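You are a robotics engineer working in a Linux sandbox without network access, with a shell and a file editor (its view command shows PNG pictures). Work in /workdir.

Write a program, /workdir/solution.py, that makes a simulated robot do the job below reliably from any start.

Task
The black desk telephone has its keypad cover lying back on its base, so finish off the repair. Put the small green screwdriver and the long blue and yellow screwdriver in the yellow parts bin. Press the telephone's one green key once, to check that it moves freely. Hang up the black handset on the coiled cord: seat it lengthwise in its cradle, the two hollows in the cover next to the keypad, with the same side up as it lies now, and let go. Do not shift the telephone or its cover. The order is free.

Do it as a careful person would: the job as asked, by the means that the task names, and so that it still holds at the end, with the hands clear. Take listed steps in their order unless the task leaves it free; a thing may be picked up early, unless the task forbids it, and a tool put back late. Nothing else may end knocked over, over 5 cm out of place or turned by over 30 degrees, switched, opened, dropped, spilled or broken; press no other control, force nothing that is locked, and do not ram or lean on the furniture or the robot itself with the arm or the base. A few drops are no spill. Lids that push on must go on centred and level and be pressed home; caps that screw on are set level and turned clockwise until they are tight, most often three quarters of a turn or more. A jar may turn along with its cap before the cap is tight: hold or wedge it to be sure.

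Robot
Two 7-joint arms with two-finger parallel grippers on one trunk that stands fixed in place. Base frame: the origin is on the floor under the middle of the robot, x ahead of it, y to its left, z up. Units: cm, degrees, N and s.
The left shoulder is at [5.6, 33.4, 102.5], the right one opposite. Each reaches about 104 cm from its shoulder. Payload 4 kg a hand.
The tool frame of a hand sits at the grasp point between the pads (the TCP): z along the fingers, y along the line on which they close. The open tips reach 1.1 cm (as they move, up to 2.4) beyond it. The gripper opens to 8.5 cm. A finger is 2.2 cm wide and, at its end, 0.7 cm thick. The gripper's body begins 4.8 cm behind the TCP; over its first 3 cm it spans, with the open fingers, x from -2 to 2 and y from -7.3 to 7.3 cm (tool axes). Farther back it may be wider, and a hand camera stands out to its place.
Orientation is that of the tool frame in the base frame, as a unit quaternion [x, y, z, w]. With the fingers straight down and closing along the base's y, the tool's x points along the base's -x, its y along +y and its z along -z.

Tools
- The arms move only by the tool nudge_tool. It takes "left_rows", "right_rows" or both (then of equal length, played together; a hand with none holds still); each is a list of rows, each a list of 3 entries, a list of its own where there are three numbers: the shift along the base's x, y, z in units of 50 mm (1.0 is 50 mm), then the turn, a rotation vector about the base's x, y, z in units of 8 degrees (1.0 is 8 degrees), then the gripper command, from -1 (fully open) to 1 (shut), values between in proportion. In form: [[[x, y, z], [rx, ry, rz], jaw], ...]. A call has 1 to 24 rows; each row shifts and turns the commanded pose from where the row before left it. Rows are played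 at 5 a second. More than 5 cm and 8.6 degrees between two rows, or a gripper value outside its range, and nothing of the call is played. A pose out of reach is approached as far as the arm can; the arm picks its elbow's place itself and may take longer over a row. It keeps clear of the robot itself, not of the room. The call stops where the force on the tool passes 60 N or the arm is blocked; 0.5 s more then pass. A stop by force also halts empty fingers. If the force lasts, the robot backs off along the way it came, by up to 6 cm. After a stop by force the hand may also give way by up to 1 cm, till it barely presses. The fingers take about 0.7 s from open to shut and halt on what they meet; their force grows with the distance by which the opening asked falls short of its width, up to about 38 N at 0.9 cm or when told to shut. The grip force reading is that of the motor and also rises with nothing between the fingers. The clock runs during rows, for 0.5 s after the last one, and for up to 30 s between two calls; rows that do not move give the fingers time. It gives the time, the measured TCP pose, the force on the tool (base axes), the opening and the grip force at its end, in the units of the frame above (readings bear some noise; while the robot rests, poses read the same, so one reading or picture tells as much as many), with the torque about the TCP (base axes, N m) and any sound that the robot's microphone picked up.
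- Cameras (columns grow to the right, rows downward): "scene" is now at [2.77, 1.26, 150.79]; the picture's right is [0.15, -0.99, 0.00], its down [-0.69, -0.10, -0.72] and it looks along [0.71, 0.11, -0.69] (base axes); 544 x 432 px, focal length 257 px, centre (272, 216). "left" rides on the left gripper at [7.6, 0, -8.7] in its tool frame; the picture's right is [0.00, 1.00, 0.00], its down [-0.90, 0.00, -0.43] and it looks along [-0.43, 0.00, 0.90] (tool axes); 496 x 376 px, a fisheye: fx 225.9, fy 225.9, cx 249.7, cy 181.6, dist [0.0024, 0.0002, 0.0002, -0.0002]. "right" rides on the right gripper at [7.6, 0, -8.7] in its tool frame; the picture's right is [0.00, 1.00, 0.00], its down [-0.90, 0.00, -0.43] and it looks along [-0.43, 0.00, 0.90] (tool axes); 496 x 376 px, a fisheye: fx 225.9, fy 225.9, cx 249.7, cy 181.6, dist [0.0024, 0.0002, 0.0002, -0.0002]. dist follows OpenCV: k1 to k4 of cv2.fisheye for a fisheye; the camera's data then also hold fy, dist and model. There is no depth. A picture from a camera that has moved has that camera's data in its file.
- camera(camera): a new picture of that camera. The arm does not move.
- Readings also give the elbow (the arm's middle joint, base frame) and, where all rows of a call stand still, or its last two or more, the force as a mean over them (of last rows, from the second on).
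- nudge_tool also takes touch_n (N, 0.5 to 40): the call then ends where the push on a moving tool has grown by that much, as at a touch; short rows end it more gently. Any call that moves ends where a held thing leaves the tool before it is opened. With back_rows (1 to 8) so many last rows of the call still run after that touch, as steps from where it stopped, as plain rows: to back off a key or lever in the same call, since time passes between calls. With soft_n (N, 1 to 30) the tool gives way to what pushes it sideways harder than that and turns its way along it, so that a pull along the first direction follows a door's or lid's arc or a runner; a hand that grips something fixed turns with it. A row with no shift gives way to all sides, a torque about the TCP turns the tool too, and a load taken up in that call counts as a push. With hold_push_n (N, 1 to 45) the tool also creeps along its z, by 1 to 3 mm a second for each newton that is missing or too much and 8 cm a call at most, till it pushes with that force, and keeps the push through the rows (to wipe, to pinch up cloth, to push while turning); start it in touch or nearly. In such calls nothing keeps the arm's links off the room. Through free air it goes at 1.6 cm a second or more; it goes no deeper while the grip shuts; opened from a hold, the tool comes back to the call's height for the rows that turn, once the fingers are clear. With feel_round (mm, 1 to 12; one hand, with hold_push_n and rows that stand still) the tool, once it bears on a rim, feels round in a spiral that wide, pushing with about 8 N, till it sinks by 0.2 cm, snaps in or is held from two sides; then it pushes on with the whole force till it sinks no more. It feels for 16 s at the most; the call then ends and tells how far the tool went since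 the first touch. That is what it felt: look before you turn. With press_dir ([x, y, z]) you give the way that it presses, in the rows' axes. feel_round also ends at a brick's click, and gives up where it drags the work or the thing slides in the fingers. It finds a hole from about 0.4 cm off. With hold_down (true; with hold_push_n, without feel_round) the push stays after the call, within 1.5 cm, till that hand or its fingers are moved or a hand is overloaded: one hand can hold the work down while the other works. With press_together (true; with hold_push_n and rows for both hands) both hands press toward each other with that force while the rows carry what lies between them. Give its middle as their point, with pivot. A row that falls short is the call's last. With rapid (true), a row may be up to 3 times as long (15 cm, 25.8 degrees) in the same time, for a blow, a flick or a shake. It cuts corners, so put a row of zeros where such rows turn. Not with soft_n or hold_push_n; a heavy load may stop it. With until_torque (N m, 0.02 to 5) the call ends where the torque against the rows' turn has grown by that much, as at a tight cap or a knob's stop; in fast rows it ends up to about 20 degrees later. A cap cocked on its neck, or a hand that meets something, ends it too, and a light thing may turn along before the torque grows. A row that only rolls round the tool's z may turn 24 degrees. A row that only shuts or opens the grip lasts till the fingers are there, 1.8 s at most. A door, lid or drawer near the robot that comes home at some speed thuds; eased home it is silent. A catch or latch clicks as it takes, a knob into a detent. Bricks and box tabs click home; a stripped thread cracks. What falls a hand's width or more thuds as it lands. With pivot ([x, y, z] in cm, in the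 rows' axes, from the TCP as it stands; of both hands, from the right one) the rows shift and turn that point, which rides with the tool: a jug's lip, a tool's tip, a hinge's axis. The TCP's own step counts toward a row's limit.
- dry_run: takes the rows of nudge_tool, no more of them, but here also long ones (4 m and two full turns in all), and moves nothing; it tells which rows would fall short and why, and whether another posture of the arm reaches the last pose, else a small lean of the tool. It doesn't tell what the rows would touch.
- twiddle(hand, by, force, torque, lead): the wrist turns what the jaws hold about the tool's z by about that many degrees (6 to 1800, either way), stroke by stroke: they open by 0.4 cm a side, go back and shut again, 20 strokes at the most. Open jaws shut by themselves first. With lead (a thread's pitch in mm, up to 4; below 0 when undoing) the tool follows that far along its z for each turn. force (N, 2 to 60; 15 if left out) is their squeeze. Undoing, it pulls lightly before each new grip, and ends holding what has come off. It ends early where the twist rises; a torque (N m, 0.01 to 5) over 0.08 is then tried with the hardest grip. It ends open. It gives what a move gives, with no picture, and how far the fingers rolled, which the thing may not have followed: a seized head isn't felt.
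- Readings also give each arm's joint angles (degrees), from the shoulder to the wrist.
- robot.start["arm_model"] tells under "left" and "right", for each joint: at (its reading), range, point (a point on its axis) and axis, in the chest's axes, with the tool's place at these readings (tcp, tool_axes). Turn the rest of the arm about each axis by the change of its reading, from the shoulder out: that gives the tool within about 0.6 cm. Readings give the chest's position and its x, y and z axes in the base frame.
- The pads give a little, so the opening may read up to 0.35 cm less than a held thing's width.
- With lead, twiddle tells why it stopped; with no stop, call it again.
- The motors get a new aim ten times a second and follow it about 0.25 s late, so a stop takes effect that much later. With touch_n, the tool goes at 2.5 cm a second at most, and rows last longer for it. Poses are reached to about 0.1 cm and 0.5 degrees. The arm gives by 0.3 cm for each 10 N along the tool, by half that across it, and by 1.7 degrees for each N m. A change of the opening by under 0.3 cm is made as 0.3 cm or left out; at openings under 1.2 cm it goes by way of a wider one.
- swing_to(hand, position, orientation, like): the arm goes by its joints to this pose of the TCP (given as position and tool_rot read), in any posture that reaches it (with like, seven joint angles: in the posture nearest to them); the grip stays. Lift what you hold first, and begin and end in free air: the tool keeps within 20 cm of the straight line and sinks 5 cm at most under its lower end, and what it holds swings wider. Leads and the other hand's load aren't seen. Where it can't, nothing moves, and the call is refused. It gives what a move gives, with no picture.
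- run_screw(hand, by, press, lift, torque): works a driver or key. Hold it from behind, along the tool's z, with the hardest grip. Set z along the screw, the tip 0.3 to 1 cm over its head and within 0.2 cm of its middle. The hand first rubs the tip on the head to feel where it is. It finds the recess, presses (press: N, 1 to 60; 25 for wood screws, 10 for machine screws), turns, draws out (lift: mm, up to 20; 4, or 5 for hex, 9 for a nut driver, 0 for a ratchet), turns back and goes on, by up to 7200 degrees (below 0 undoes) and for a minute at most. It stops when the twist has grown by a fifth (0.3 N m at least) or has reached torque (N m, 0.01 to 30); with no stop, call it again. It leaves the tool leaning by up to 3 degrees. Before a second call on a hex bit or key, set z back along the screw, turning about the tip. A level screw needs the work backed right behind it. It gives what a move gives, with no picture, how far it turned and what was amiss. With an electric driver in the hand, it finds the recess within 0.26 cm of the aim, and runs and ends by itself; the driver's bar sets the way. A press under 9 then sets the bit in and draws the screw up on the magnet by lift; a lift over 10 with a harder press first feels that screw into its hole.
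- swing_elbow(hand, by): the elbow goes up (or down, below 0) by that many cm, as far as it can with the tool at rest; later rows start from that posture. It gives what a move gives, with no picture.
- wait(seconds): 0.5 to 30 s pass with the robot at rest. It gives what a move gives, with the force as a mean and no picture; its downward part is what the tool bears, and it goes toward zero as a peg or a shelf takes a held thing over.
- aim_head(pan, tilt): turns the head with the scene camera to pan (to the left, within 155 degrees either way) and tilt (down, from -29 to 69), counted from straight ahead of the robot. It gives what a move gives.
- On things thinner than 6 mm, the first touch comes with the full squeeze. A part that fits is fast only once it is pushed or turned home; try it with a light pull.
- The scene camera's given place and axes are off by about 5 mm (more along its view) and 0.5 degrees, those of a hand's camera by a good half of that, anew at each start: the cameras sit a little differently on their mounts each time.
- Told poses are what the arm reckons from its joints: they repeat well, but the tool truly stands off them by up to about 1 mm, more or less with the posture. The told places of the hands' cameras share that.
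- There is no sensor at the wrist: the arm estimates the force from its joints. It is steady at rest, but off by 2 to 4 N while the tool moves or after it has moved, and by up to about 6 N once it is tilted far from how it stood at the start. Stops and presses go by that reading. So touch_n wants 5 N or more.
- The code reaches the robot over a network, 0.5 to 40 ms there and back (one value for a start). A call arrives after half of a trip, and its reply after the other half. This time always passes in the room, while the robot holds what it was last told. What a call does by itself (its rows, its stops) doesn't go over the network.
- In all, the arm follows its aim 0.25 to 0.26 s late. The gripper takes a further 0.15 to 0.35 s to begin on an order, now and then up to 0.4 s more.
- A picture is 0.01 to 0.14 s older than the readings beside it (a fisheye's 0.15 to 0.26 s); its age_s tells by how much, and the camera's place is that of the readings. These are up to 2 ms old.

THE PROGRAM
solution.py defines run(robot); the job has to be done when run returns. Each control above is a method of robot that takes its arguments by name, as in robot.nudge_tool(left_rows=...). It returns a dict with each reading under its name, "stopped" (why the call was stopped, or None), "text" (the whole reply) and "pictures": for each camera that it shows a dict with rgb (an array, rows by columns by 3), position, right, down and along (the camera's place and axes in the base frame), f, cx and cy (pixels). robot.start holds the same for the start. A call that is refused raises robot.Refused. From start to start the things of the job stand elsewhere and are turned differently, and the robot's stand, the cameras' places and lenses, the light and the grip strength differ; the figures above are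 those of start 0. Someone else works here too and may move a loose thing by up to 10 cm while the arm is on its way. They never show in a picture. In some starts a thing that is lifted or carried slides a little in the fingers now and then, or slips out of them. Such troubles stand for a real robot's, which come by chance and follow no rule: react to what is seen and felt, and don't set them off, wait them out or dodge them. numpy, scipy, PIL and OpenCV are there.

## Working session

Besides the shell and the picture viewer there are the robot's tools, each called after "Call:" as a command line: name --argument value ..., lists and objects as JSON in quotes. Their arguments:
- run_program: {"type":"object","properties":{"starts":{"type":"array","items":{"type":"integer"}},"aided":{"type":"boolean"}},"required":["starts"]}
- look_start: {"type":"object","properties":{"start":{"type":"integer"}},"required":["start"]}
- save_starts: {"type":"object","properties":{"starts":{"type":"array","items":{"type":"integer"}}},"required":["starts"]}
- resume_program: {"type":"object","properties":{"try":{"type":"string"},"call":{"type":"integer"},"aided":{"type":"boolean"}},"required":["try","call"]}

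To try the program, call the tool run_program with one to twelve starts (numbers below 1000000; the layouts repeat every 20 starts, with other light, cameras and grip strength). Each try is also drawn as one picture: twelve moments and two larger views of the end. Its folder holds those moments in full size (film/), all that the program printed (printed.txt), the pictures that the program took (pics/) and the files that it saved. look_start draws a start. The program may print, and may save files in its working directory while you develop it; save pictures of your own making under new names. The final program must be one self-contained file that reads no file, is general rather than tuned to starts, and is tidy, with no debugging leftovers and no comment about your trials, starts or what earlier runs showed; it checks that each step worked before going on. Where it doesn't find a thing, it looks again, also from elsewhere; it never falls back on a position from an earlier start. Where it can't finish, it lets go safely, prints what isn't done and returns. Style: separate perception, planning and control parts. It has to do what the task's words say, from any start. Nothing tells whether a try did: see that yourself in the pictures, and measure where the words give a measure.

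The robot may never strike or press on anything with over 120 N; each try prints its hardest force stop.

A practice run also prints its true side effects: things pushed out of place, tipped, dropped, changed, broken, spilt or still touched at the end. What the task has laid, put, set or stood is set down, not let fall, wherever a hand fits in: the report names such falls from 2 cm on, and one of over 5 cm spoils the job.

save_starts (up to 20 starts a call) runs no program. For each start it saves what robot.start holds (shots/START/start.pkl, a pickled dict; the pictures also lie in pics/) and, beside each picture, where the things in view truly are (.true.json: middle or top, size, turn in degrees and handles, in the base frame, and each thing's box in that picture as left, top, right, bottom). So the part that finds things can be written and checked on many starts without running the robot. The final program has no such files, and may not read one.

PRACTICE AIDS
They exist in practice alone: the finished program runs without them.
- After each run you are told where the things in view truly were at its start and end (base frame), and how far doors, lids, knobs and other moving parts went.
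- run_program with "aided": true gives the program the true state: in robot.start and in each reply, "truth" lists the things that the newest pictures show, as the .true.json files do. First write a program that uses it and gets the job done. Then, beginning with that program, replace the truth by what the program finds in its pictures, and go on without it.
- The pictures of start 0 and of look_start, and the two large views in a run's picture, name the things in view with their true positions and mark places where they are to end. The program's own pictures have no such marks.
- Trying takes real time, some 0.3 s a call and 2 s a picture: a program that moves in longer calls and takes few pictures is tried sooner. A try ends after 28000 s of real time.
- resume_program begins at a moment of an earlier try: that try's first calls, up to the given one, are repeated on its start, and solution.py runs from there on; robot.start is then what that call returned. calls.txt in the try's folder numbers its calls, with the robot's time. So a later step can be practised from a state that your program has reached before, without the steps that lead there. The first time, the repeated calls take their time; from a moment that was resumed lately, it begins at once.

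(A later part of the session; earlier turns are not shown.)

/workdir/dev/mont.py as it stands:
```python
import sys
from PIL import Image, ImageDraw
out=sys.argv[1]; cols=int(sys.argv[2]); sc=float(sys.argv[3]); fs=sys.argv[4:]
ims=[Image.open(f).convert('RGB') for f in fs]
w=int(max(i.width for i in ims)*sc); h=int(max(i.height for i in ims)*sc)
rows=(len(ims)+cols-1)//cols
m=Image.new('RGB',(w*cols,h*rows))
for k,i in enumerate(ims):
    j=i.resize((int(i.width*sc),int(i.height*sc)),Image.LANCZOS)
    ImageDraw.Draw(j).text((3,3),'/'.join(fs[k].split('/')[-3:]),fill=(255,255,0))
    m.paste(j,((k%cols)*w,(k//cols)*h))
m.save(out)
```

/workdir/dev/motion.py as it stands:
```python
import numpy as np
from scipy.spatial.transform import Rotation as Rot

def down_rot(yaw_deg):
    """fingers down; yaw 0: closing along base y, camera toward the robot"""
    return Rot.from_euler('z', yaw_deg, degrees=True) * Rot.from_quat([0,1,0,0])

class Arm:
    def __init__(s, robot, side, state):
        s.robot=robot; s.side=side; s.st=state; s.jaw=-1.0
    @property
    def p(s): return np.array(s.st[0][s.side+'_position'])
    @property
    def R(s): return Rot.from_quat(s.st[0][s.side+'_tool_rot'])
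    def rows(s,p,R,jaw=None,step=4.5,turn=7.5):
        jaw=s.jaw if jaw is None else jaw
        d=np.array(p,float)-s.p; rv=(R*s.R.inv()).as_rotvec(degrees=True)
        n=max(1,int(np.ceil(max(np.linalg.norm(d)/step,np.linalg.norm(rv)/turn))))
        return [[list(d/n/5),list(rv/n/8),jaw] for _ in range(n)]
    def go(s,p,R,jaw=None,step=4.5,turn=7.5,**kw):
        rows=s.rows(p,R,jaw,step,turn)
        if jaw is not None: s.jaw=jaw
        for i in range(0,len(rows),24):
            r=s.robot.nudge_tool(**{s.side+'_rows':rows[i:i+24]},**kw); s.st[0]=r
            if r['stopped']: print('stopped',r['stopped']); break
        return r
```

View /workdir/view/a.png

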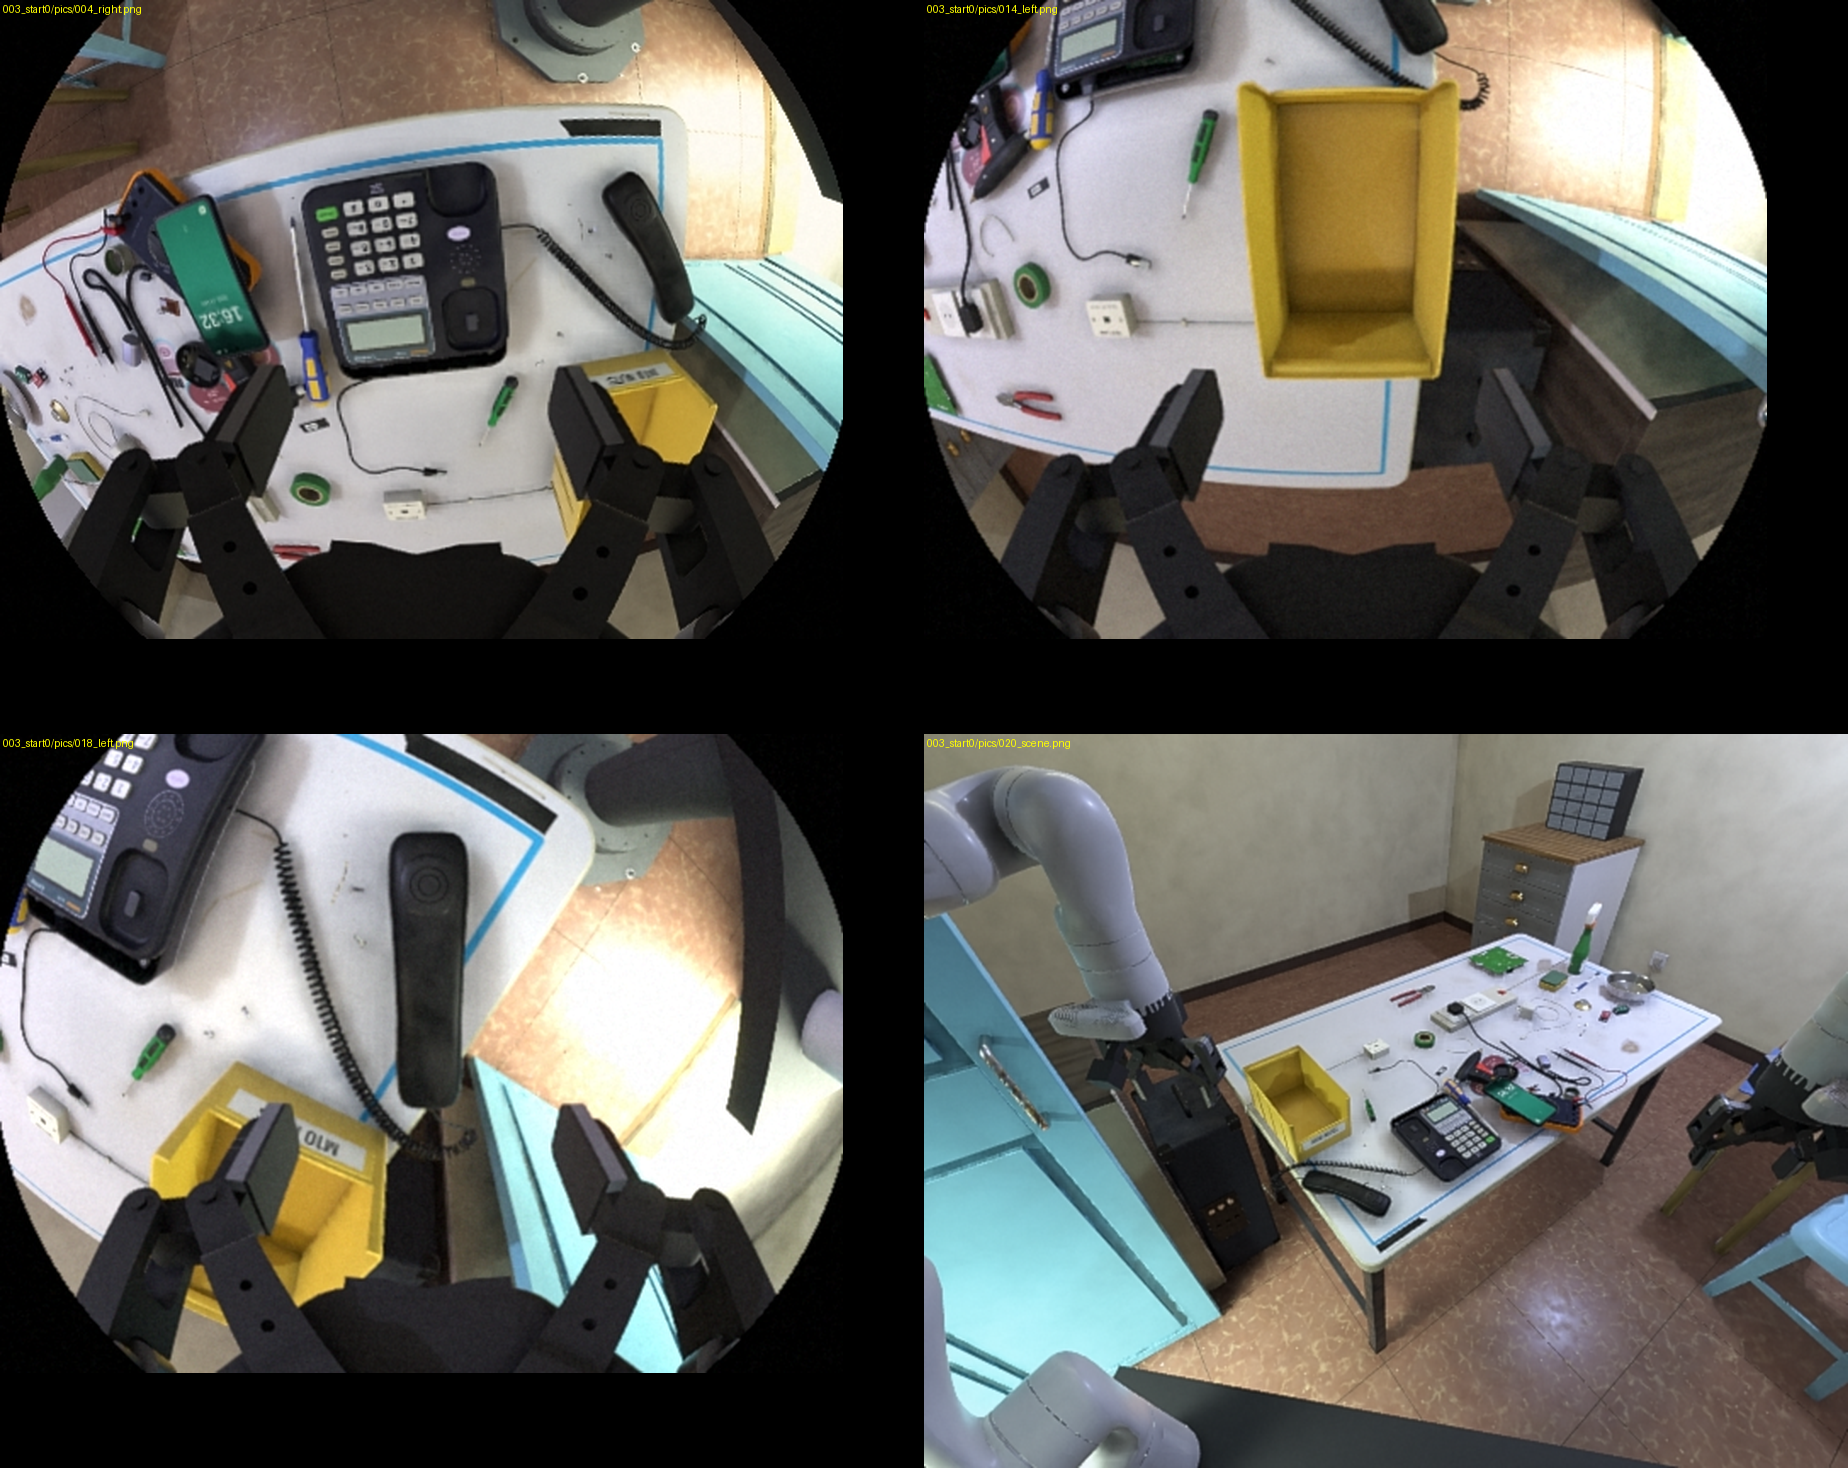

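```bash
cd /workdir; cat > dev/geo.py <<'E'
import numpy as np, cv2, json, pickle
from PIL import Image
class Cam:
    def __init__(s,d,rgb=None):
        s.p=np.array(d['position'],float)
        M=np.array([d['right'],d['down'],d['along']],float)
        u,_,vt=np.linalg.svd(M); s.M=u@vt
        s.f=d['f']; s.fy=d.get('fy',d['f']); s.cx=d['cx']; s.cy=d['cy']
        s.fish=d.get('model')=='fisheye'; s.k=np.array(d.get('dist',[0,0,0,0]),float)
        s.rgb=d['rgb'] if rgb is None else rgb
    def project(s,P):
        q=(np.asarray(P,float)-s.p)@s.M.T
        if s.fish:
            r=np.hypot(q[...,0],q[...,1])+1e-12; t=np.arctan2(r,q[...,2]); t2=t*t
            g=t*(1+t2*(s.k[0]+t2*(s.k[1]+t2*(s.k[2]+t2*s.k[3]))))/r
        else: g=1/np.maximum(q[...,2],1e-3)
        return np.stack([s.cx+s.f*g*q[...,0],s.cy+s.fy*g*q[...,1]],-1)
    def ray(s,uv):
        uv=np.asarray(uv,float); x=(uv[...,0]-s.cx)/s.f; y=(uv[...,1]-s.cy)/s.fy
        if s.fish:
            d=np.hypot(x,y)+1e-12; t=d.copy()
            for _ in range(4):
                t2=t*t; t=d/(1+t2*(s.k[0]+t2*(s.k[1]+t2*(s.k[2]+t2*s.k[3]))))
            q=np.stack([x/d*np.sin(t),y/d*np.sin(t),np.cos(t)],-1)
        else:
            q=np.stack([x,y,np.ones_like(x)],-1); q/=np.linalg.norm(q,axis=-1,keepdims=True)
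        return q@s.M
    def plane(s,uv,z):
        r=s.ray(uv); return s.p+r*((z-s.p[2])/r[...,2])[...,None]
    def patch(s,o,ex,ey,nx,ny):
        j,i=np.meshgrid(np.arange(nx),np.arange(ny))
        P=np.array(o)+j[...,None]*np.array(ex)+i[...,None]*np.array(ey)
        uv=s.project(P).astype(np.float32)
        return cv2.remap(s.rgb,uv[...,0],uv[...,1],cv2.INTER_CUBIC)
def load(path):
    return Cam(json.load(open(path[:-4]+'.json')),np.array(Image.open(path).convert('RGB')))
def tri(cams,uvs):
    A=np.zeros((3,3)); b=np.zeros(3)
    for c,uv in zip(cams,uvs):
        r=c.ray(np.array(uv,float)); Q=np.eye(3)-np.outer(r,r); A+=Q; b+=Q@c.p
    P=np.linalg.solve(A,b)
    return P,[np.round(c.project(P)-uv,1) for c,uv in zip(cams,uvs)]
def ortho(c,centre,yaw,w,h,res,z=None,grid=True,slope=0.0):
    """top view: picture's right = local x (yaw), up = local y"""
    a=np.radians(yaw); ex=np.array([np.cos(a),np.sin(a),0]); ey=np.array([-np.sin(a),np.cos(a),slope])
    o=np.array(centre,float)-ex*w/2+ey*h/2
    im=c.patch(o,ex*res,-ey*res,int(w/res),int(h/res))
    if grid:
        for k in range(-int(w/2),int(w/2)+1):
            x=int(round((k+w/2)/res)); cv2.line(im,(x,0),(x,10 if k%5==0 else 4),(255,0,255),1)
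            if k%5==0: cv2.putText(im,str(k),(x+2,20),0,0.4,(255,0,255),1)
        for k in range(-int(h/2),int(h/2)+1):
            y=int(round((h/2-k)/res)); cv2.line(im,(0,y),(10 if k%5==0 else 4,y),(255,0,255),1)
            if k%5==0: cv2.putText(im,str(k),(12,y+4),0,0.4,(255,0,255),1)
    return im
E
cat dev/motion.py > solution.py; cat >> solution.py <<'E'
import pickle, time
def pose(yaw,pitch):
    # camera side toward heading yaw, fingers leaning toward it by pitch
    a=np.radians(yaw); h=np.array([np.cos(a),np.sin(a),0]); t=np.radians(pitch)
    z=h*np.sin(t)-np.array([0,0,1])*np.cos(t); x=h*np.cos(t)+np.array([0,0,1])*np.sin(t)
    return Rot.from_matrix(np.stack([x,np.cross(z,x),z],1))
def brief(r,s):
    print(r['clock'],r[s+'_position'],r[s+'_joint angles'],r[s+'_elbow'],r[s+'_wrist_force'],r['stopped'],[l for l in r['text'].split('\n') if 'reach' in l])
def run(robot):
    st=[robot.start]
    L=Arm(robot,'left',st); R=Arm(robot,'right',st)
    d=robot.dry_run(right_rows=[[[2,0,0],[0,0,-20],-1]]); print(d)
    d=robot.dry_run(right_rows=[[[2,0,0],[0,0,20],-1]]); print(d)
    d=robot.dry_run(right_rows=[[[10,0,0],[0,0,0],-1]]); print(d)
    r=R.go([42,-35,110],pose(90,0)); brief(r,'right')
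    r=R.go([42,-35,110],pose(0,0)); brief(r,'right')
    r=L.go([40,20,112],pose(90,0)); brief(r,'left')
    r=L.go([40,20,112],pose(0,0)); brief(r,'left')
    robot.camera(camera='scene')
    def view(A,cam_target,dist,yaw,pitch):
        Rr=pose(yaw,pitch); M=Rr.as_matrix()
        along=M@np.array([-0.4315,0,0.902]); c=np.array(cam_target)-along*dist
        p=c-M@np.array([7.6,0,-8.7])
        r=A.go(p,Rr); r=robot.wait(seconds=0.5); st[0]=r; brief(r,A.side)
        robot.camera(camera=A.side)
    b=[56.9,25.8,81]
    view(L,b,32,45,25); view(L,b,32,45,0); view(L,b,32,45,50); view(L,b,30,-45,0); view(L,b,30,-45,50); view(L,b,24,45,25)
    L.go(L.p+[0,0,8],L.R)
    ph=[54.4,-9.3,78.5]
    view(L,ph,26,45,25); view(L,ph,24,45,0); view(L,ph,24,45,50); view(L,ph,24,-45,0); view(L,ph,24,-45,50)
    view(L,[54.2,-17,78.3],17,0,25)
    view(L,[49.8,-6.3,78],18,-45,25)
    h=[37.2,10.5,77]
    L.go(L.p+[0,0,8],L.R)
    view(L,h,22,-14,25); view(L,h,22,-14,-20);  view(L,h,24,76,10)
    L.go(L.p+[0,0,10],L.R)
    g=[69.9,17.6,75.6]
    view(L,g,30,0,25); view(L,g,20,-45,25)
    L.go(L.p+[0,0,15],L.R)
    L.go([35,25,112],pose(0,0))
    s=[69,-12,76]
    view(R,s,26,39,25); view(R,s,20,39,25); view(R,s,22,39,55); view(R,s,22,39,0); view(R,s,24,-51,0); view(R,s,24,129,0)
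    R.go(R.p+[0,0,10],R.R)
    for j in (0,0.5,1):
        r=robot.nudge_tool(right_rows=[[[0,0,0],[0,0,0],j]]*6); print(j,r['right_grip_width'],r['right_gripper_force']); st[0]=r
        robot.camera(camera='right')
    robot.camera(camera='scene')
E
```

```text
(no output)
```

Call:
run_program --starts '[2]' --aided true

```text
start 2: the program ran to its end; ended at 78 s after 93 calls; force stops 0; side effects: none; picture: runs/004_start2/film.png
truly, at the start (base frame, cm): green screwdriver middle [69.9, 17.6, 75.6], turned 135.0 degrees; parts bin middle [56.9, 25.8, 81.2], turned -45.0 degrees; blue screwdriver middle [66.0, -14.7, 75.9], turned -141.0 degrees; telephone handset middle [37.2, 10.5, 77.0], turned 166.0 degrees; handset cradle top [49.8, -6.3, 77.7], turned -45.0 degrees; star key middle [49.2, -13.5, 78.2], slid to -0.0 (shut 0.0, open 0.2); zero key middle [50.8, -15.1, 78.2], slid to -0.0 (shut 0.0, open 0.2); coiled cord middle [42.7, 14.0, 75.5]; hash key middle [52.4, -16.7, 78.2], slid to -0.0 (shut 0.0, open 0.2); telephone cover middle [54.4, -9.3, 78.0], turned -45.0 degrees; hook switch middle [54.7, -1.4, 78.6], slid to -0.0 (shut 0.0, open 0.6); telephone base middle [56.1, -7.8, 76.7], turned -46.0 degrees; smartphone middle [66.7, -25.1, 79.5], turned -40.0 degrees; strip of black tape middle [30.6, -2.0, 75.0], turned -45.0 degrees
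truly, at the end (base frame, cm): green screwdriver middle [69.9, 17.6, 75.6], turned 135.0 degrees; parts bin middle [56.9, 25.8, 81.2], turned -45.0 degrees; blue screwdriver middle [66.0, -14.7, 75.9], turned -141.0 degrees; speaker key middle [54.2, -18.4, 78.2], slid to -0.0 (shut 0.0, open 0.2); telephone handset middle [37.2, 10.5, 77.0], turned 166.0 degrees; handset cradle top [49.8, -6.3, 77.7], turned -45.0 degrees; menu key middle [60.8, -12.1, 79.0], slid to -0.0 (shut 0.0, open 0.2); calls key middle [59.6, -10.9, 79.0], slid to -0.0 (shut 0.0, open 0.2); memory three key middle [59.6, -13.3, 78.8], slid to -0.0 (shut 0.0, open 0.2); delete key middle [58.4, -9.7, 79.0], slid to -0.0 (shut 0.0, open 0.2); memory two key middle [58.3, -12.1, 78.8], slid to -0.0 (shut 0.0, open 0.2); exit key middle [57.2, -8.4, 79.0], slid to -0.0 (shut 0.0, open 0.2); memory one key middle [57.1, -10.9, 78.8], slid to -0.0 (shut 0.0, open 0.2); store key middle [58.2, -14.4, 78.7], slid to -0.0 (shut 0.0, open 0.2); hold key middle [55.9, -9.7, 78.8], slid to -0.0 (shut 0.0, open 0.2); volume key middle [55.9, -7.2, 79.0], slid to -0.0 (shut 0.0, open 0.2)
truly, parts that move: star key slides from 0 (shut) to 2 (open) mm: -0 at the start, -0 to -0 on the way, -0 at the end; zero key slides from 0 (shut) to 2 (open) mm: -0 at the start, -0 to -0 on the way, -0 at the end; hash key slides from 0 (shut) to 2 (open) mm: -0 at the start, -0 to -0 on the way, -0 at the end; hook switch slides from 0 (shut) to 6 (open) mm: -0 at the start, -0 to -0 on the way, -0 at the end; multimeter dial turns from 0 (shut) to 90 (open) degrees: -0 at the start, -0 to -0 on the way, -0 at the end; line plug tab turns from 0 (shut) to 7 (open) degrees: -0 at the start, -0 to -0 on the way,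 -0 at the end; volume key slides from 0 (shut) to 2 (open) mm: -0 at the start, -0 to -0 on the way, -0 at the end; mute key slides from 0 (shut) to 2 (open) mm: -0 at the start, -0 to -0 on the way, -0 at the end
 [0.5, -0.4, -0.2] None []
19.1 [40.23, 19.47, 111.43] [-21.8, 54.3, -120.8, 85.6, 53.2, 117.3, 175.1] [36.9, 46.9, 127.5] [0.4, 1.4, 0.3] None []
20.9 [40.33, 19.45, 111.19] [-21.4, 54.4, -120.4, 85.7, 53.5, 117.5, 175.5] [36.99, 46.7, 127.41] [1.4, 0.6, 1.6] None []
23.4 [40.39, 18.52, 110.85] [-19.8, 54.3, -119.4, 85.8, 54.1, 117.1, 175.6] [37.31, 45.79, 127.49] [0.5, 1.5, 0.0] None []
25.2 [40.73, 17.77, 110.21] [-18.2, 56.0, -120.1, 86.2, 55.6, 117.4, 175.6] [38.39, 45.2, 126.51] [0.6, 0.6, 0.2] None []
27.0 [40.82, 16.78, 109.54] [-16.1, 55.8, -118.4, 86.6, 56.6, 116.9, 175.5] [38.7, 44.0, 126.61] [0.2, -1.1, -0.5] None []
28.8 [40.83, 16.67, 109.43] [-16.0, 55.9, -118.4, 86.7, 56.8, 116.9, 175.8] [38.8, 43.91, 126.49] [-0.9, -0.2, 0.5] None []
30.6 [40.82, 16.53, 109.23] [-15.5, 56.6, -119.2, 87.5, 57.6, 117.2, 175.2] [39.2, 43.7, 126.11] [1.6, 1.1, -1.4] None []
32.4 [40.79, 16.1, 108.93] [-14.5, 56.8, -118.6, 87.5, 57.9, 117.2, 175.7] [39.41, 43.19, 126.0] [1.0, 0.0, 1.3] None []
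34.1 [40.7, 15.97, 108.64] [-14.1, 57.4, -119.2, 88.3, 58.5, 117.5, 175.4] [39.69, 43.0, 125.6] [0.7, 0.4, 0.0] None []
36.7 [40.43, 15.8, 108.73] [-14.0, 57.1, -119.5, 89.0, 58.4, 117.2, 175.5] [39.59, 42.9, 125.81] [0.7, 0.1, -0.3] None []
38.5 [40.32, 15.72, 108.43] [-13.9, 57.3, -119.5, 89.5, 58.5, 116.9, 175.5] [39.68, 42.9, 125.71] [1.5, -1.1, 1.7] None []
41.2 [37.31, 10.94, 90.32] [-0.8, 73.6, -105.3, 105.6, 69.0, 109.6, 175.0] [46.2, 34.91, 114.91] [1.1, 0.5, -1.3] None []
44.1 [37.15, 10.93, 96.75] [0.5, 70.4, -112.9, 99.8, 64.9, 117.4, 175.4] [45.39, 34.09, 117.21] [1.2, 0.0, -0.1] None []
45.9 [37.16, 11.03, 96.7] [0.4, 70.3, -113.0, 100.5, 65.2, 117.3, 175.5] [45.39, 34.09, 117.21] [1.1, 0.2, -0.9] None []
50.7 [66.63, -13.88, 90.88] [-3.7, 40.0, -26.6, 85.5, 11.2, 34.7, 17.1] [32.81, -35.29, 134.89] [-1.8, -0.6, -0.1] None []
52.7 [66.7, -13.87, 84.9] [-2.3, 44.8, -24.2, 88.8, 12.7, 26.7, 16.7] [35.41, -34.81, 132.52] [-1.3, -1.7, -2.1] None []
55.3 [62.78, -17.11, 83.92] [-27.5, 53.7, -39.5, 120.3, 20.9, -27.1, 30.0] [35.5, -49.2, 127.71] [-3.3, -1.3, -2.4] None []
58.9 [70.37, -10.79, 87.19] [16.2, 61.7, -10.8, 37.0, 10.1, 81.6, 16.2] [41.69, -23.19, 122.49] [-2.1, -0.9, -1.7] None []
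63.1 [70.76, -14.13, 88.95] [17.4, 59.0, 4.5, 38.7, -3.9, 82.1, -65.6] [40.6, -22.71, 124.09] [-2.1, 0.9, -0.9] None []
69.5 [67.18, -9.84, 88.99] [11.5, 57.8, -27.4, 46.2, 23.2, 79.8, 97.9] [40.91, -26.49, 125.11] [-1.1, 0.4, -0.6] None []
0 4.23 0.1
0.5 2.12 0.0
1 0.0 24.0
```

```bash
cd /workdir; head -22 runs/004_start2/printed.txt | cut -c1-700; ls runs/004_start2/pics/*.png | xargs -n1 basename | tr '\n' ' '
```

```text
{'stopped': None, 'text': 'every row is in reach', 'every row is in reach': '', 'truth': [{'name': 'green screwdriver', 'centre': [69.9, 17.6, 75.6], 'size': [11.9, 1.5, 1.5], 'yaw': 135.0, 'tilt': 3, 'foot_top_z': [74.6, 76.7]}, {'name': 'parts bin', 'centre': [56.9, 25.8, 81.2], 'size': [15.0, 23.5, 12.5], 'yaw': -45.0, 'tilt': 0, 'foot_top_z': [75.0, 87.5], 'handles': [[48.8, 17.7, 81.5]]}, {'name': 'blue screwdriver', 'centre': [66.0, -14.7, 75.9], 'size': [22.0, 2.7, 2.7], 'yaw': -141.0, 'tilt': 3, 'foot_top_z': [73.9, 77.9]}, {'name': 'telephone handset', 'centre': [37.2, 10.5, 77.0], 'size': [4.9, 19.2, 4.0], 'yaw': 166.0, 'tilt': 0, 'foot_top_z': [75.0, 79.0]}, {'name': 'handset crad
{'stopped': None, 'text': 'right hand would fall short: row 1 (row 1: joint 6, 7 at its end (1 is at the shoulder); short by 6.3 cm and 99.0 degrees; another posture of the arm reaches the last pose)', 'right hand would fall short': 'row 1 (row 1: joint 6, 7 at its end (1 is at the shoulder); short by 6.3 cm and 99.0 degrees; another posture of the arm reaches the last pose)', 'truth': [{'name': 'green screwdriver', 'centre': [69.9, 17.6, 75.6], 'size': [11.9, 1.5, 1.5], 'yaw': 135.0, 'tilt': 3, 'foot_top_z': [74.6, 76.7]}, {'name': 'parts bin', 'centre': [56.9, 25.8, 81.2], 'size': [15.0, 23.5, 12.5], 'yaw': -45.0, 'tilt': 0, 'foot_top_z': [75.0, 87.5], 'handles':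 [[48.8, 17.7, 81.5]]}, {'n
{'stopped': None, 'text': 'right hand would fall short: row 1 (row 1: joint 6 at its end (1 is at the shoulder); short by 29.2 cm and 0.0 degrees; no clear posture reaches the last pose from here)', 'right hand would fall short': 'row 1 (row 1: joint 6 at its end (1 is at the shoulder); short by 29.2 cm and 0.0 degrees; no clear posture reaches the last pose from here)', 'truth': [{'name': 'green screwdriver', 'centre': [69.9, 17.6, 75.6], 'size': [11.9, 1.5, 1.5], 'yaw': 135.0, 'tilt': 3, 'foot_top_z': [74.6, 76.7]}, {'name': 'parts bin', 'centre': [56.9, 25.8, 81.2], 'size': [15.0, 23.5, 12.5], 'yaw': -45.0, 'tilt': 0, 'foot_top_z': [75.0, 87.5], 'handles': [[48.8, 17.7, 81.5]]}, {'name': 
3.2 [41.99, -35.04, 110.0] [-24.8, 8.0, -24.6, 88.7, 3.0, 84.2, 90.0] [10.82, -35.92, 144.2] [-2.2, 0.1, -1.0] None []
6.2 [42.04, -34.99, 109.95] [-16.3, 7.4, -15.4, 88.9, 2.3, 84.2, 0.9] [10.91, -34.99, 144.2] [0.0, -0.6, -1.7] None []
9.4 [40.35, 19.55, 112.23] [-22.4, 53.2, -119.9, 83.4, 51.9, 117.3, 175.3] [36.3, 47.09, 128.1] [1.0, 1.1, 0.8] None ['left hand out of reach, approached as far as the arm can: row 12 (row 12: joint 6, 7 at its end (1 is at the shoulder); short by 0.3 cm and 7.0 degrees)']
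10.2 [40.24, 19.55, 112.26] [-22.4, 53.1, -119.8, 83.5, 51.7, 117.2, 175.1] [36.18, 47.11, 128.2] [2.6, 0.7, 1.7] None ['left hand out of reach, approached as far as the arm can: row 1 (row 1: joint 6, 7 at its end (1 is at the shoulder); short by 0.1 cm and 7.0 degrees)']
11.9 [40.35, 19.55, 112.05] [-22.4, 53.4, -119.8, 83.7, 52.0, 117.2, 175.5] [36.4, 47.1, 127.99] [-1.2, 0.5, 1.3] None []
13.7 [40.33, 19.55, 111.95] [-22.4, 53.4, -119.8, 83.9, 52.0, 117.1, 175.5] [36.4, 47.1, 127.99] [-0.1, 0.6, -0.8] None []
15.5 [40.32, 19.47, 111.69] [-22.1, 53.4, -119.6, 84.5, 52.4, 116.9, 175.6] [36.39, 47.02, 128.0] [0.5, 0.6, 1.3] None []
17.3 [40.33, 19.47, 111.6] [-22.1, 53.6, -119.7, 84.7, 52.5, 116.9, 175.9] [36.52, 46.99, 127.9] [0.5, -0.4, -0.2] None []
19.1 [40.23, 19.47, 111.43] [-21.8, 54.3, -120.8, 85.6, 53.2, 117.3, 175.1] [36.9, 46.9, 127.5] [0.4, 1.4, 0.3] None []
20.9 [40.33, 19.45, 111.19] [-21.4, 54.4, -120.4, 85.7, 53.5, 117.5, 175.5] [36.99, 46.7, 127.41] [1.4, 0.6, 1.6] None []
23.4 [40.39, 18.52, 110.85] [-19.8, 54.3, -119.4, 85.8, 54.1, 117.1, 175.6] [37.31, 45.79, 127.49] [0.5, 1.5, 0.0] None []
25.2 [40.73, 17.77, 110.21] [-18.2, 56.0, -120.1, 86.2, 55.6, 117.4, 175.6] [38.39, 45.2, 126.51] [0.6, 0.6, 0.2] None []
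27.0 [40.82, 16.78, 109.54] [-16.1, 55.8, -118.4, 86.6, 56.6, 116.9, 175.5] [38.7, 44.0, 126.61] [0.2, -1.1, -0.5] None []
28.8 [40.83, 16.67, 109.43] [-16.0, 55.9, -118.4, 86.7, 56.8, 116.9, 175.8] [38.8, 43.91, 126.49] [-0.9, -0.2, 0.5] None []
30.6 [40.82, 16.53, 109.23] [-15.5, 56.6, -119.2, 87.5, 57.6, 117.2, 175.2] [39.2, 43.7, 126.11] [1.6, 1.1, -1.4] None []
32.4 [40.79, 16.1, 108.93] [-14.5, 56.8, -118.6, 87.5, 57.9, 117.2, 175.7] [39.41, 43.19, 126.0] [1.0, 0.0, 1.3] None []
34.1 [40.7, 15.97, 108.64] [-14.1, 57.4, -119.2, 88.3, 58.5, 117.5, 175.4] [39.69, 43.0, 125.6] [0.7, 0.4, 0.0] None []
36.7 [40.43, 15.8, 108.73] [-14.0, 57.1, -119.5, 89.0, 58.4, 117.2, 175.5] [39.59, 42.9, 125.81] [0.7, 0.1, -0.3] None []
38.5 [40.32, 15.72, 108.43] [-13.9, 57.3, -119.5, 89.5, 58.5, 116.9, 175.5] [39.68, 42.9, 125.71] [1.5, -1.1, 1.7] None []
000_left.png 000_right.png 000_scene.png 009_scene.png 012_left.png 015_left.png 019_left.png 022_left.png 025_left.png 029_left.png 033_left.png 036_left.png 040_left.png 043_left.png 046_left.png 050_left.png 053_left.png 058_left.png 061_left.png 064_left.png 069_left.png 072_left.png 078_right.png 082_right.png 085_right.png 089_right.png 093_right.png 097_right.png 100_right.png 103_right.png 105_right.png 106_scene.png 
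```

```bash
cd /workdir; P=runs/004_start2/pics; python3 dev/mont.py view/a.png 3 1.25 $P/082_right.png $P/085_right.png $P/089_right.png $P/093_right.png $P/097_right.png $P/105_right.png
```

```text
(no output)
```

View /workdir/view/a.png

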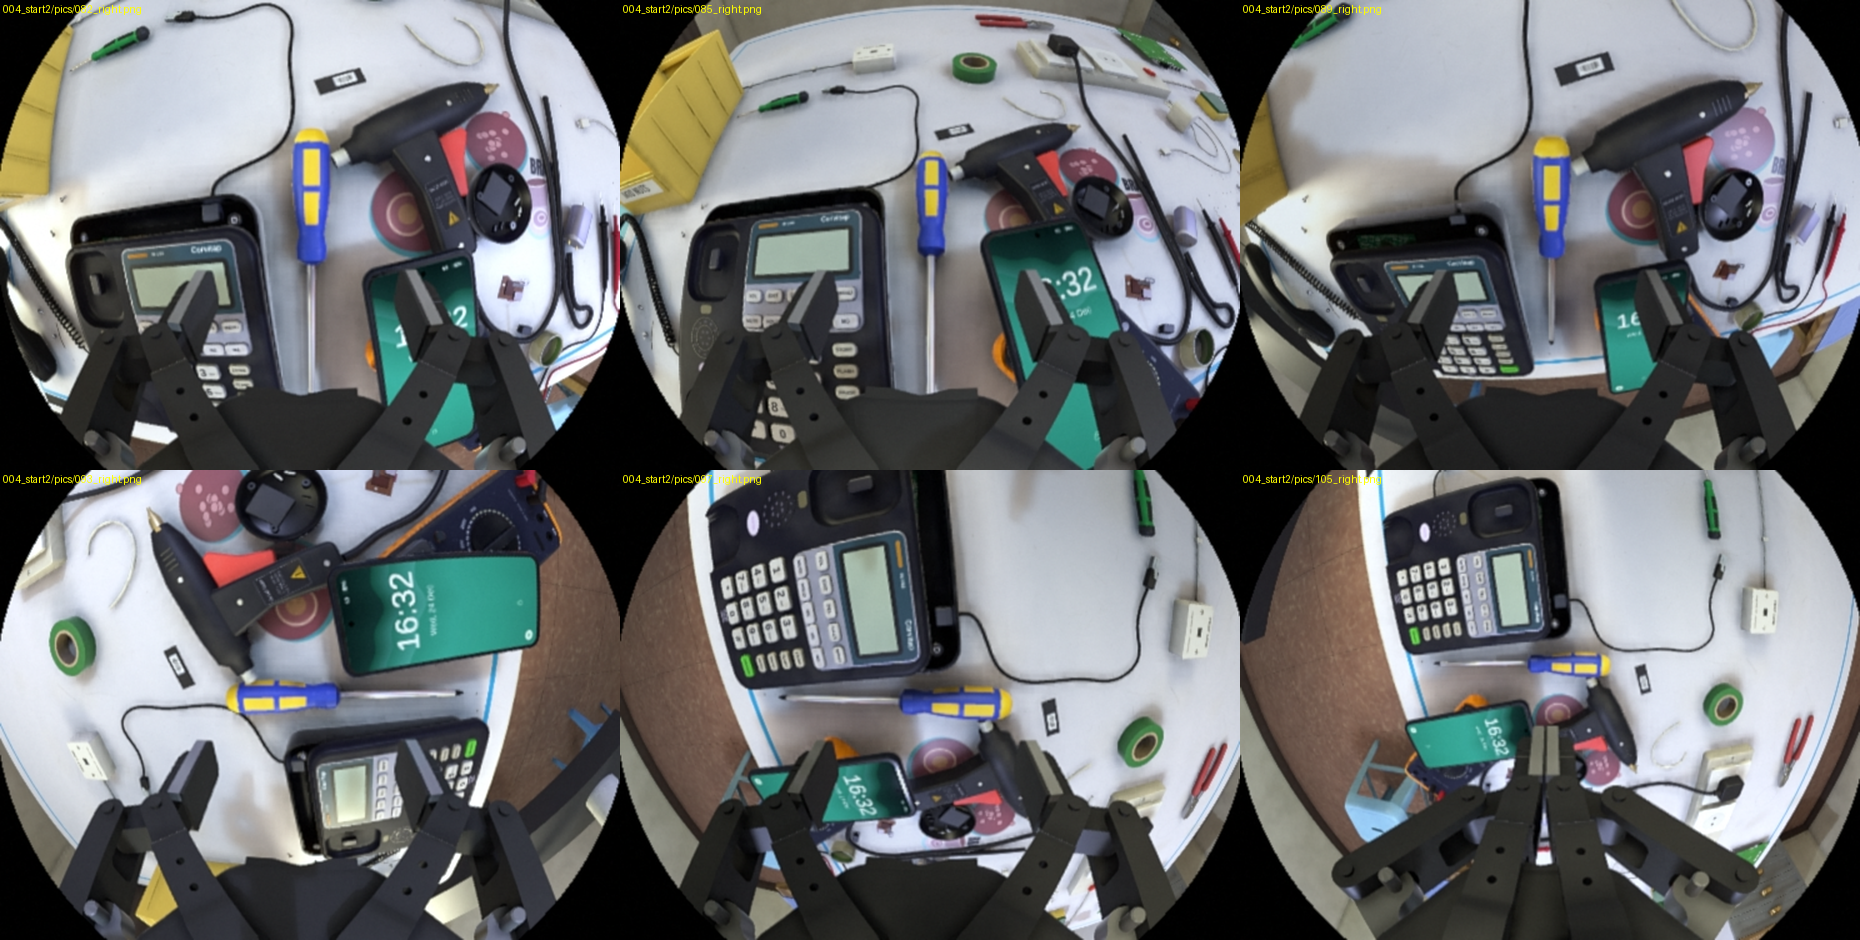

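```bash
cd /workdir; cat > dev/kin.py <<'E'
import numpy as np
from scipy.spatial.transform import Rotation as Rot
def spin(axis, ang):
    x,y,z=axis; c,s=np.cos(ang),np.sin(ang); C=1-c
    return np.array([[c+x*x*C,x*y*C-z*s,x*z*C+y*s],[y*x*C+z*s,c+y*y*C,y*z*C-x*s],[z*x*C-y*s,z*y*C+x*s,c+z*z*C]])
class Chain:
    def __init__(s,start,side):
        m=start['arm_model'][side]; A=np.array(start['chest axes']).T; o=np.array(start['chest position'])
        s.at=np.radians(m['at']); s.lim=np.radians(m['range'])
        s.pt=np.array(m['point'])@A.T+o; s.ax=np.array(m['axis'])@A.T; s.ax/=np.linalg.norm(s.ax,axis=1)[:,None]
        s.tcp=A@np.array(m['tcp'])+o; s.R=Rot.from_matrix(A@np.array(m['tool_axes']).T).as_matrix()
    def fk(s,q):
        R=np.eye(3); t=np.zeros(3); P=[]; X=[]
        for i in range(7):
            P.append(R@s.pt[i]+t); X.append(R@s.ax[i])
            Q=spin(s.ax[i],q[i]-s.at[i]); t=R@(s.pt[i]-Q@s.pt[i])+t; R=R@Q
        return R@s.tcp+t,R@s.R,np.array(P),np.array(X)
    def ik(s,p,R,q,pref=None,it=60):
        q=np.array(q,float)
        for k in range(it):
            c,Rc,P,X=s.fk(q)
            e=np.r_[(p-c)/30,Rot.from_matrix(R@Rc.T).as_rotvec()]
            J=np.vstack([np.cross(X,c-P).T/30,X.T])
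            Ji=J.T@np.linalg.inv(J@J.T+1e-3*np.eye(6)); d=Ji@e
            if pref is not None and k<it-10:
                g=np.zeros(7); g[2]=pref-q[2]; d+=0.5*(np.eye(7)-Ji@J)@g
            d*=min(1,0.4/(np.abs(d).max()+1e-9)); q=np.clip(q+d,s.lim[:,0],s.lim[:,1])
        c,Rc,P,X=s.fk(q)
        return q,np.linalg.norm(p-c),np.degrees(Rot.from_matrix(R@Rc.T).magnitude())
E
python3 - <<'E'
import sys; sys.path.insert(0,'dev')
from kin import *; import pickle
np.set_printoptions(precision=2,suppress=True,linewidth=150)
for i in range(20):
    s=pickle.load(open(f'shots/{i}/start.pkl','rb'))
    print(i,s['left_joint angles'],s['left_elbow'],s['right_joint angles'],s['right_elbow'])
for side in ('left','right'):
    c=Chain(s,side); p,R,P,X=c.fk(np.zeros(7)); print(p,R,P,X,sep='\n')
s=pickle.load(open(f'shots/2/start.pkl','rb'))
c=Chain(s,'right'); print(c.fk(np.radians([-27.5, 53.7, -39.5, 120.3, 20.9, -27.1, 30.0]))[0],[62.78, -17.11, 83.92])
print(c.fk(np.radians([17.4, 59.0, 4.5, 38.7, -3.9, 82.1, -65.6]))[0],[70.76, -14.13, 88.95])
E
```

```text
0 [-41.9, 33.6, -84.5, 82.4, 33.5, 93.3, 140.7] [22.21, 49.0, 137.88] [35.0, 11.7, -5.1, 71.2, 1.0, 97.1, 140.1] [13.22, -28.58, 143.7]
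1 [-0.5, 3.1, -14.2, 78.0, 0.8, 99.0, 166.4] [8.1, 33.59, 144.52] [17.4, 21.8, -22.0, 71.8, 8.0, 87.9, 141.7] [20.89, -28.91, 141.6]
2 [1.5, 13.6, -29.0, 75.7, 6.6, 92.3, 150.4] [15.58, 33.4, 143.4] [-12.0, 14.4, -45.5, 74.3, 10.3, 95.3, 148.3] [15.69, -35.81, 143.32]
3 [35.0, 12.0, -5.3, 69.5, 1.1, 98.6, 139.9] [13.4, 28.5, 143.68] [-46.5, 34.8, -91.1, 81.8, 35.2, 97.3, 140.3] [21.4, -50.9, 137.39]
4 [-64.8, 19.4, -100.5, 83.1, 19.4, 100.1, 147.1] [10.5, 45.7, 142.4] [7.7, 19.9, -31.3, 75.7, 10.3, 87.1, 142.0] [19.99, -31.7, 142.1]
5 [-25.2, 5.1, 24.5, 76.6, -2.1, 98.7, -130.8] [9.39, 35.19, 144.4] [31.4, 3.5, -0.8, 78.7, 0.0, 97.8, 148.0] [8.49, -32.1, 144.52]
6 [31.8, 7.8, -4.9, 78.9, 0.7, 93.3, 143.4] [11.1, 30.5, 144.23] [-7.9, 15.1, -42.0, 77.4, 10.0, 91.2, 147.3] [16.38, -35.08, 143.2]
7 [-15.3, 9.3, -40.1, 76.6, 6.0, 96.2, 156.1] [12.0, 35.3, 144.11] [39.1, 13.1, -1.6, 71.4, 0.4, 95.5, 139.4] [13.69, -27.41, 143.5]
8 [4.5, 16.7, -30.9, 71.5, 8.5, 93.9, 146.3] [17.78, 32.71, 142.91] [-11.7, 18.0, -49.1, 81.7, 13.5, 86.5, 143.1] [18.1, -36.31, 142.61]
9 [27.8, 7.7, -9.3, 78.7, 1.3, 93.7, 143.2] [11.1, 30.89, 144.22] [-35.6, 20.3, -74.5, 89.1, 19.5, 85.5, 140.6] [16.81, -42.0, 142.19]
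10 [0.9, 14.7, -31.3, 77.1, 7.6, 90.2, 148.6] [16.4, 33.49, 143.31] [4.3, 16.8, -31.2, 71.3, 8.6, 94.2, 146.3] [17.8, -32.7, 142.9]
11 [29.7, 6.5, -5.9, 79.9, 0.6, 93.6, 144.6] [10.29, 31.2, 144.3] [31.8, 3.8, -0.5, 78.4, 0.0, 97.9, 147.7] [8.71, -31.99, 144.5]
12 [28.6, 5.2, -5.3, 74.7, 0.5, 100.0, 146.3] [9.59, 31.7, 144.4] [-16.5, 14.3, -49.5, 78.7, 10.8, 91.8, 148.2] [15.31, -36.6, 143.42]
13 [-30.7, 11.7, -58.8, 84.3, 10.0, 89.5, 152.4] [12.38, 37.8, 143.8] [34.4, 7.0, -1.1, 79.1, 0.2, 93.9, 144.6] [10.53, -30.5, 144.2]
14 [-6.6, 12.0, -35.8, 73.6, 7.1, 96.4, 152.1] [14.29, 34.59, 143.68] [-33.2, 21.1, -74.0, 87.4, 20.3, 86.7, 139.1] [17.7, -41.81, 141.92]
15 [-4.8, 11.7, -33.1, 74.0, 6.3, 96.2, 153.1] [14.11, 34.31, 143.8] [30.1, 7.2, -5.8, 75.1, 0.8, 97.8, 144.2] [10.78, -30.78, 144.2]
16 [-12.2, 15.4, -45.3, 84.4, 10.9, 84.9, 147.0] [16.3, 35.99, 143.2] [23.6, 3.5, -9.2, 80.2, 0.7, 96.2, 147.4] [8.48, -32.51, 144.49]
17 [-1.4, 12.6, -30.7, 76.1, 6.4, 92.9, 151.5] [14.8, 33.9, 143.6] [16.2, 4.0, -17.5, 80.3, 1.2, 95.9, 146.5] [8.81, -32.79, 144.51]
18 [-1.9, 9.8, -25.9, 86.5, 4.3, 84.7, 155.9] [12.89, 33.82, 143.99] [31.2, 3.1, -0.5, 79.5, 0.0, 97.4, 148.2] [8.21, -32.31, 144.51]
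19 [-44.0, 32.3, -98.9, 89.0, 32.1, 95.7, 127.2] [20.92, 49.2, 138.4] [21.4, 20.8, -15.7, 67.1, 5.5, 92.7, 144.1] [20.01, -28.09, 141.91]
[  5.99  32.86 206.95]
[[-1.  0. -0.]
 [-0. -1. -0.]
 [-0. -0.  1.]]
[[  5.99  32.99  89.65]
 [  5.99  33.53 102.49]
 [  6.    34.17 123.53]
 [  6.    33.53 144.56]
 [  6.    32.88 165.4 ]
 [  5.99  32.87 176.  ]
 [  5.99  32.85 192.75]]
[[ 0.  0. -1.]
 [ 0.  1.  0.]
 [-0.  0.  1.]
 [-0.  1. -0.]
 [-0. -0.  1.]
 [-0.  1. -0.]
 [-0. -0.  1.]]
[  6.01 -32.89 206.95]
[[-1.  0.  0.]
 [-0. -1. -0.]
 [ 0. -0.  1.]]
[[  5.99 -33.01  89.65]
 [  5.99 -33.55 102.49]
 [  5.99 -34.19 123.53]
 [  6.   -33.55 144.56]
 [  6.   -32.91 165.4 ]
 [  6.   -32.9  176.  ]
 [  6.   -32.88 192.74]]
[[ 0.  0.  1.]
 [ 0.  1.  0.]
 [-0.  0. -1.]
 [-0.  1. -0.]
 [-0.  0. -1.]
 [-0.  1.  0.]
 [-0.  0. -1.]]
[ 62.72 -17.06  83.95] [62.78, -17.11, 83.92]
[ 70.71 -14.18  88.95] [70.76, -14.13, 88.95]
```

```bash
cd /workdir; cat > dev/motion.py <<'E'
import numpy as np
from scipy.spatial.transform import Rotation as Rot
def pose(yaw,pitch=0,roll=0):
    a=np.radians(yaw); h=np.array([np.cos(a),np.sin(a),0]); t=np.radians(pitch)
    z=h*np.sin(t)-np.array([0,0,1])*np.cos(t); x=h*np.cos(t)+np.array([0,0,1])*np.sin(t)
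    return Rot.from_rotvec(h*np.radians(roll))*Rot.from_matrix(np.stack([x,np.cross(z,x),z],1))
class Arm:
    def __init__(s, robot, side, state):
        s.robot=robot; s.side=side; s.st=state; s.jaw=-1.0
    @property
    def p(s): return np.array(s.st[0][s.side+'_position'])
    @property
    def R(s): return Rot.from_quat(s.st[0][s.side+'_tool_rot'])
    def rows(s,p,R,jaw=None,step=4.5,turn=7.5):
        jaw=s.jaw if jaw is None else jaw
        d=np.array(p,float)-s.p; rv=(R*s.R.inv()).as_rotvec(degrees=True)
        n=max(1,int(np.ceil(max(np.linalg.norm(d)/step,np.linalg.norm(rv)/turn))))
        return [[list(d/n/5),list(rv/n/8),jaw] for _ in range(n)]
    def go(s,p,R,jaw=None,step=4.5,turn=7.5,**kw):
        rows=s.rows(p,R,jaw,step,turn)
        if jaw is not None: s.jaw=jaw
        for i in range(0,len(rows),24):
            r=s.robot.nudge_tool(**{s.side+'_rows':rows[i:i+24]},**kw); s.st[0]=r
            if r['stopped']: print('stopped',r['stopped']); break
        return r
def brief(r,s):
    print(r['clock'],r[s+'_position'],r[s+'_joint angles'],r[s+'_elbow'],r[s+'_wrist_force'],r[s+'_grip_width'],r['stopped'],[l for l in r['text'].split('\n') if 'reach' in l])
E
cat dev/motion.py > solution.py; cat >> solution.py <<'E'
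def run(robot):
    st=[robot.start]
    L=Arm(robot,'left',st); R=Arm(robot,'right',st)
    r=R.go([35,-45,112],pose(90,0)); brief(r,'right')
    r=R.go([35,-45,112],pose(0,0)); brief(r,'right')
    r=L.go([40,20,112],pose(-90,0)); brief(r,'left')
    r=L.go([40,20,112],pose(0,0)); brief(r,'left')
    robot.camera(camera='scene')
    def view(A,cam_target,dist,yaw,pitch):
        Rr=pose(yaw,pitch); M=Rr.as_matrix()
        along=M@np.array([-0.4315,0,0.902]); c=np.array(cam_target)-along*dist
        p=c-M@np.array([7.6,0,-8.7])
        r=A.go(p,Rr); r=robot.wait(seconds=0.5); st[0]=r; brief(r,A.side)
        robot.camera(camera=A.side)
    b=[56.9,25.8,81]
    view(L,b,30,45,25); view(L,b,30,45,-5); view(L,b,30,45,55); view(L,b,30,-45,-5); view(L,b,30,-45,55); view(L,b,24,45,25)
    L.go(L.p+[0,0,8],L.R)
    ph=[54.4,-9.3,78.5]
    view(L,ph,26,45,25); view(L,ph,24,45,0); view(L,ph,24,45,50); view(L,ph,24,-45,0); view(L,ph,24,-45,55)
    view(L,[54.2,-17,78.3],17,0,25)
    view(L,[49.8,-6.3,78],18,-45,25)
    h=[37.2,10.5,77]
    L.go(L.p+[0,0,8],L.R)
    view(L,h,22,-14,25); view(L,h,22,-14,-25);  view(L,h,24,-104,20)
    L.go(L.p+[0,0,15],L.R)
    g=[69.9,17.6,75.6]
    view(L,g,32,0,25); view(L,g,24,-45,25)
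    L.go(L.p+[0,0,15],L.R)
    L.go([35,25,112],pose(0,0))
    view(R,[40,5,77],24,76,25)
    view(R,[49.8,-6.3,78],20,135,60)
    R.go(R.p+[0,0,10],R.R)
    robot.camera(camera='scene')
E
```

```text
(no output)
```

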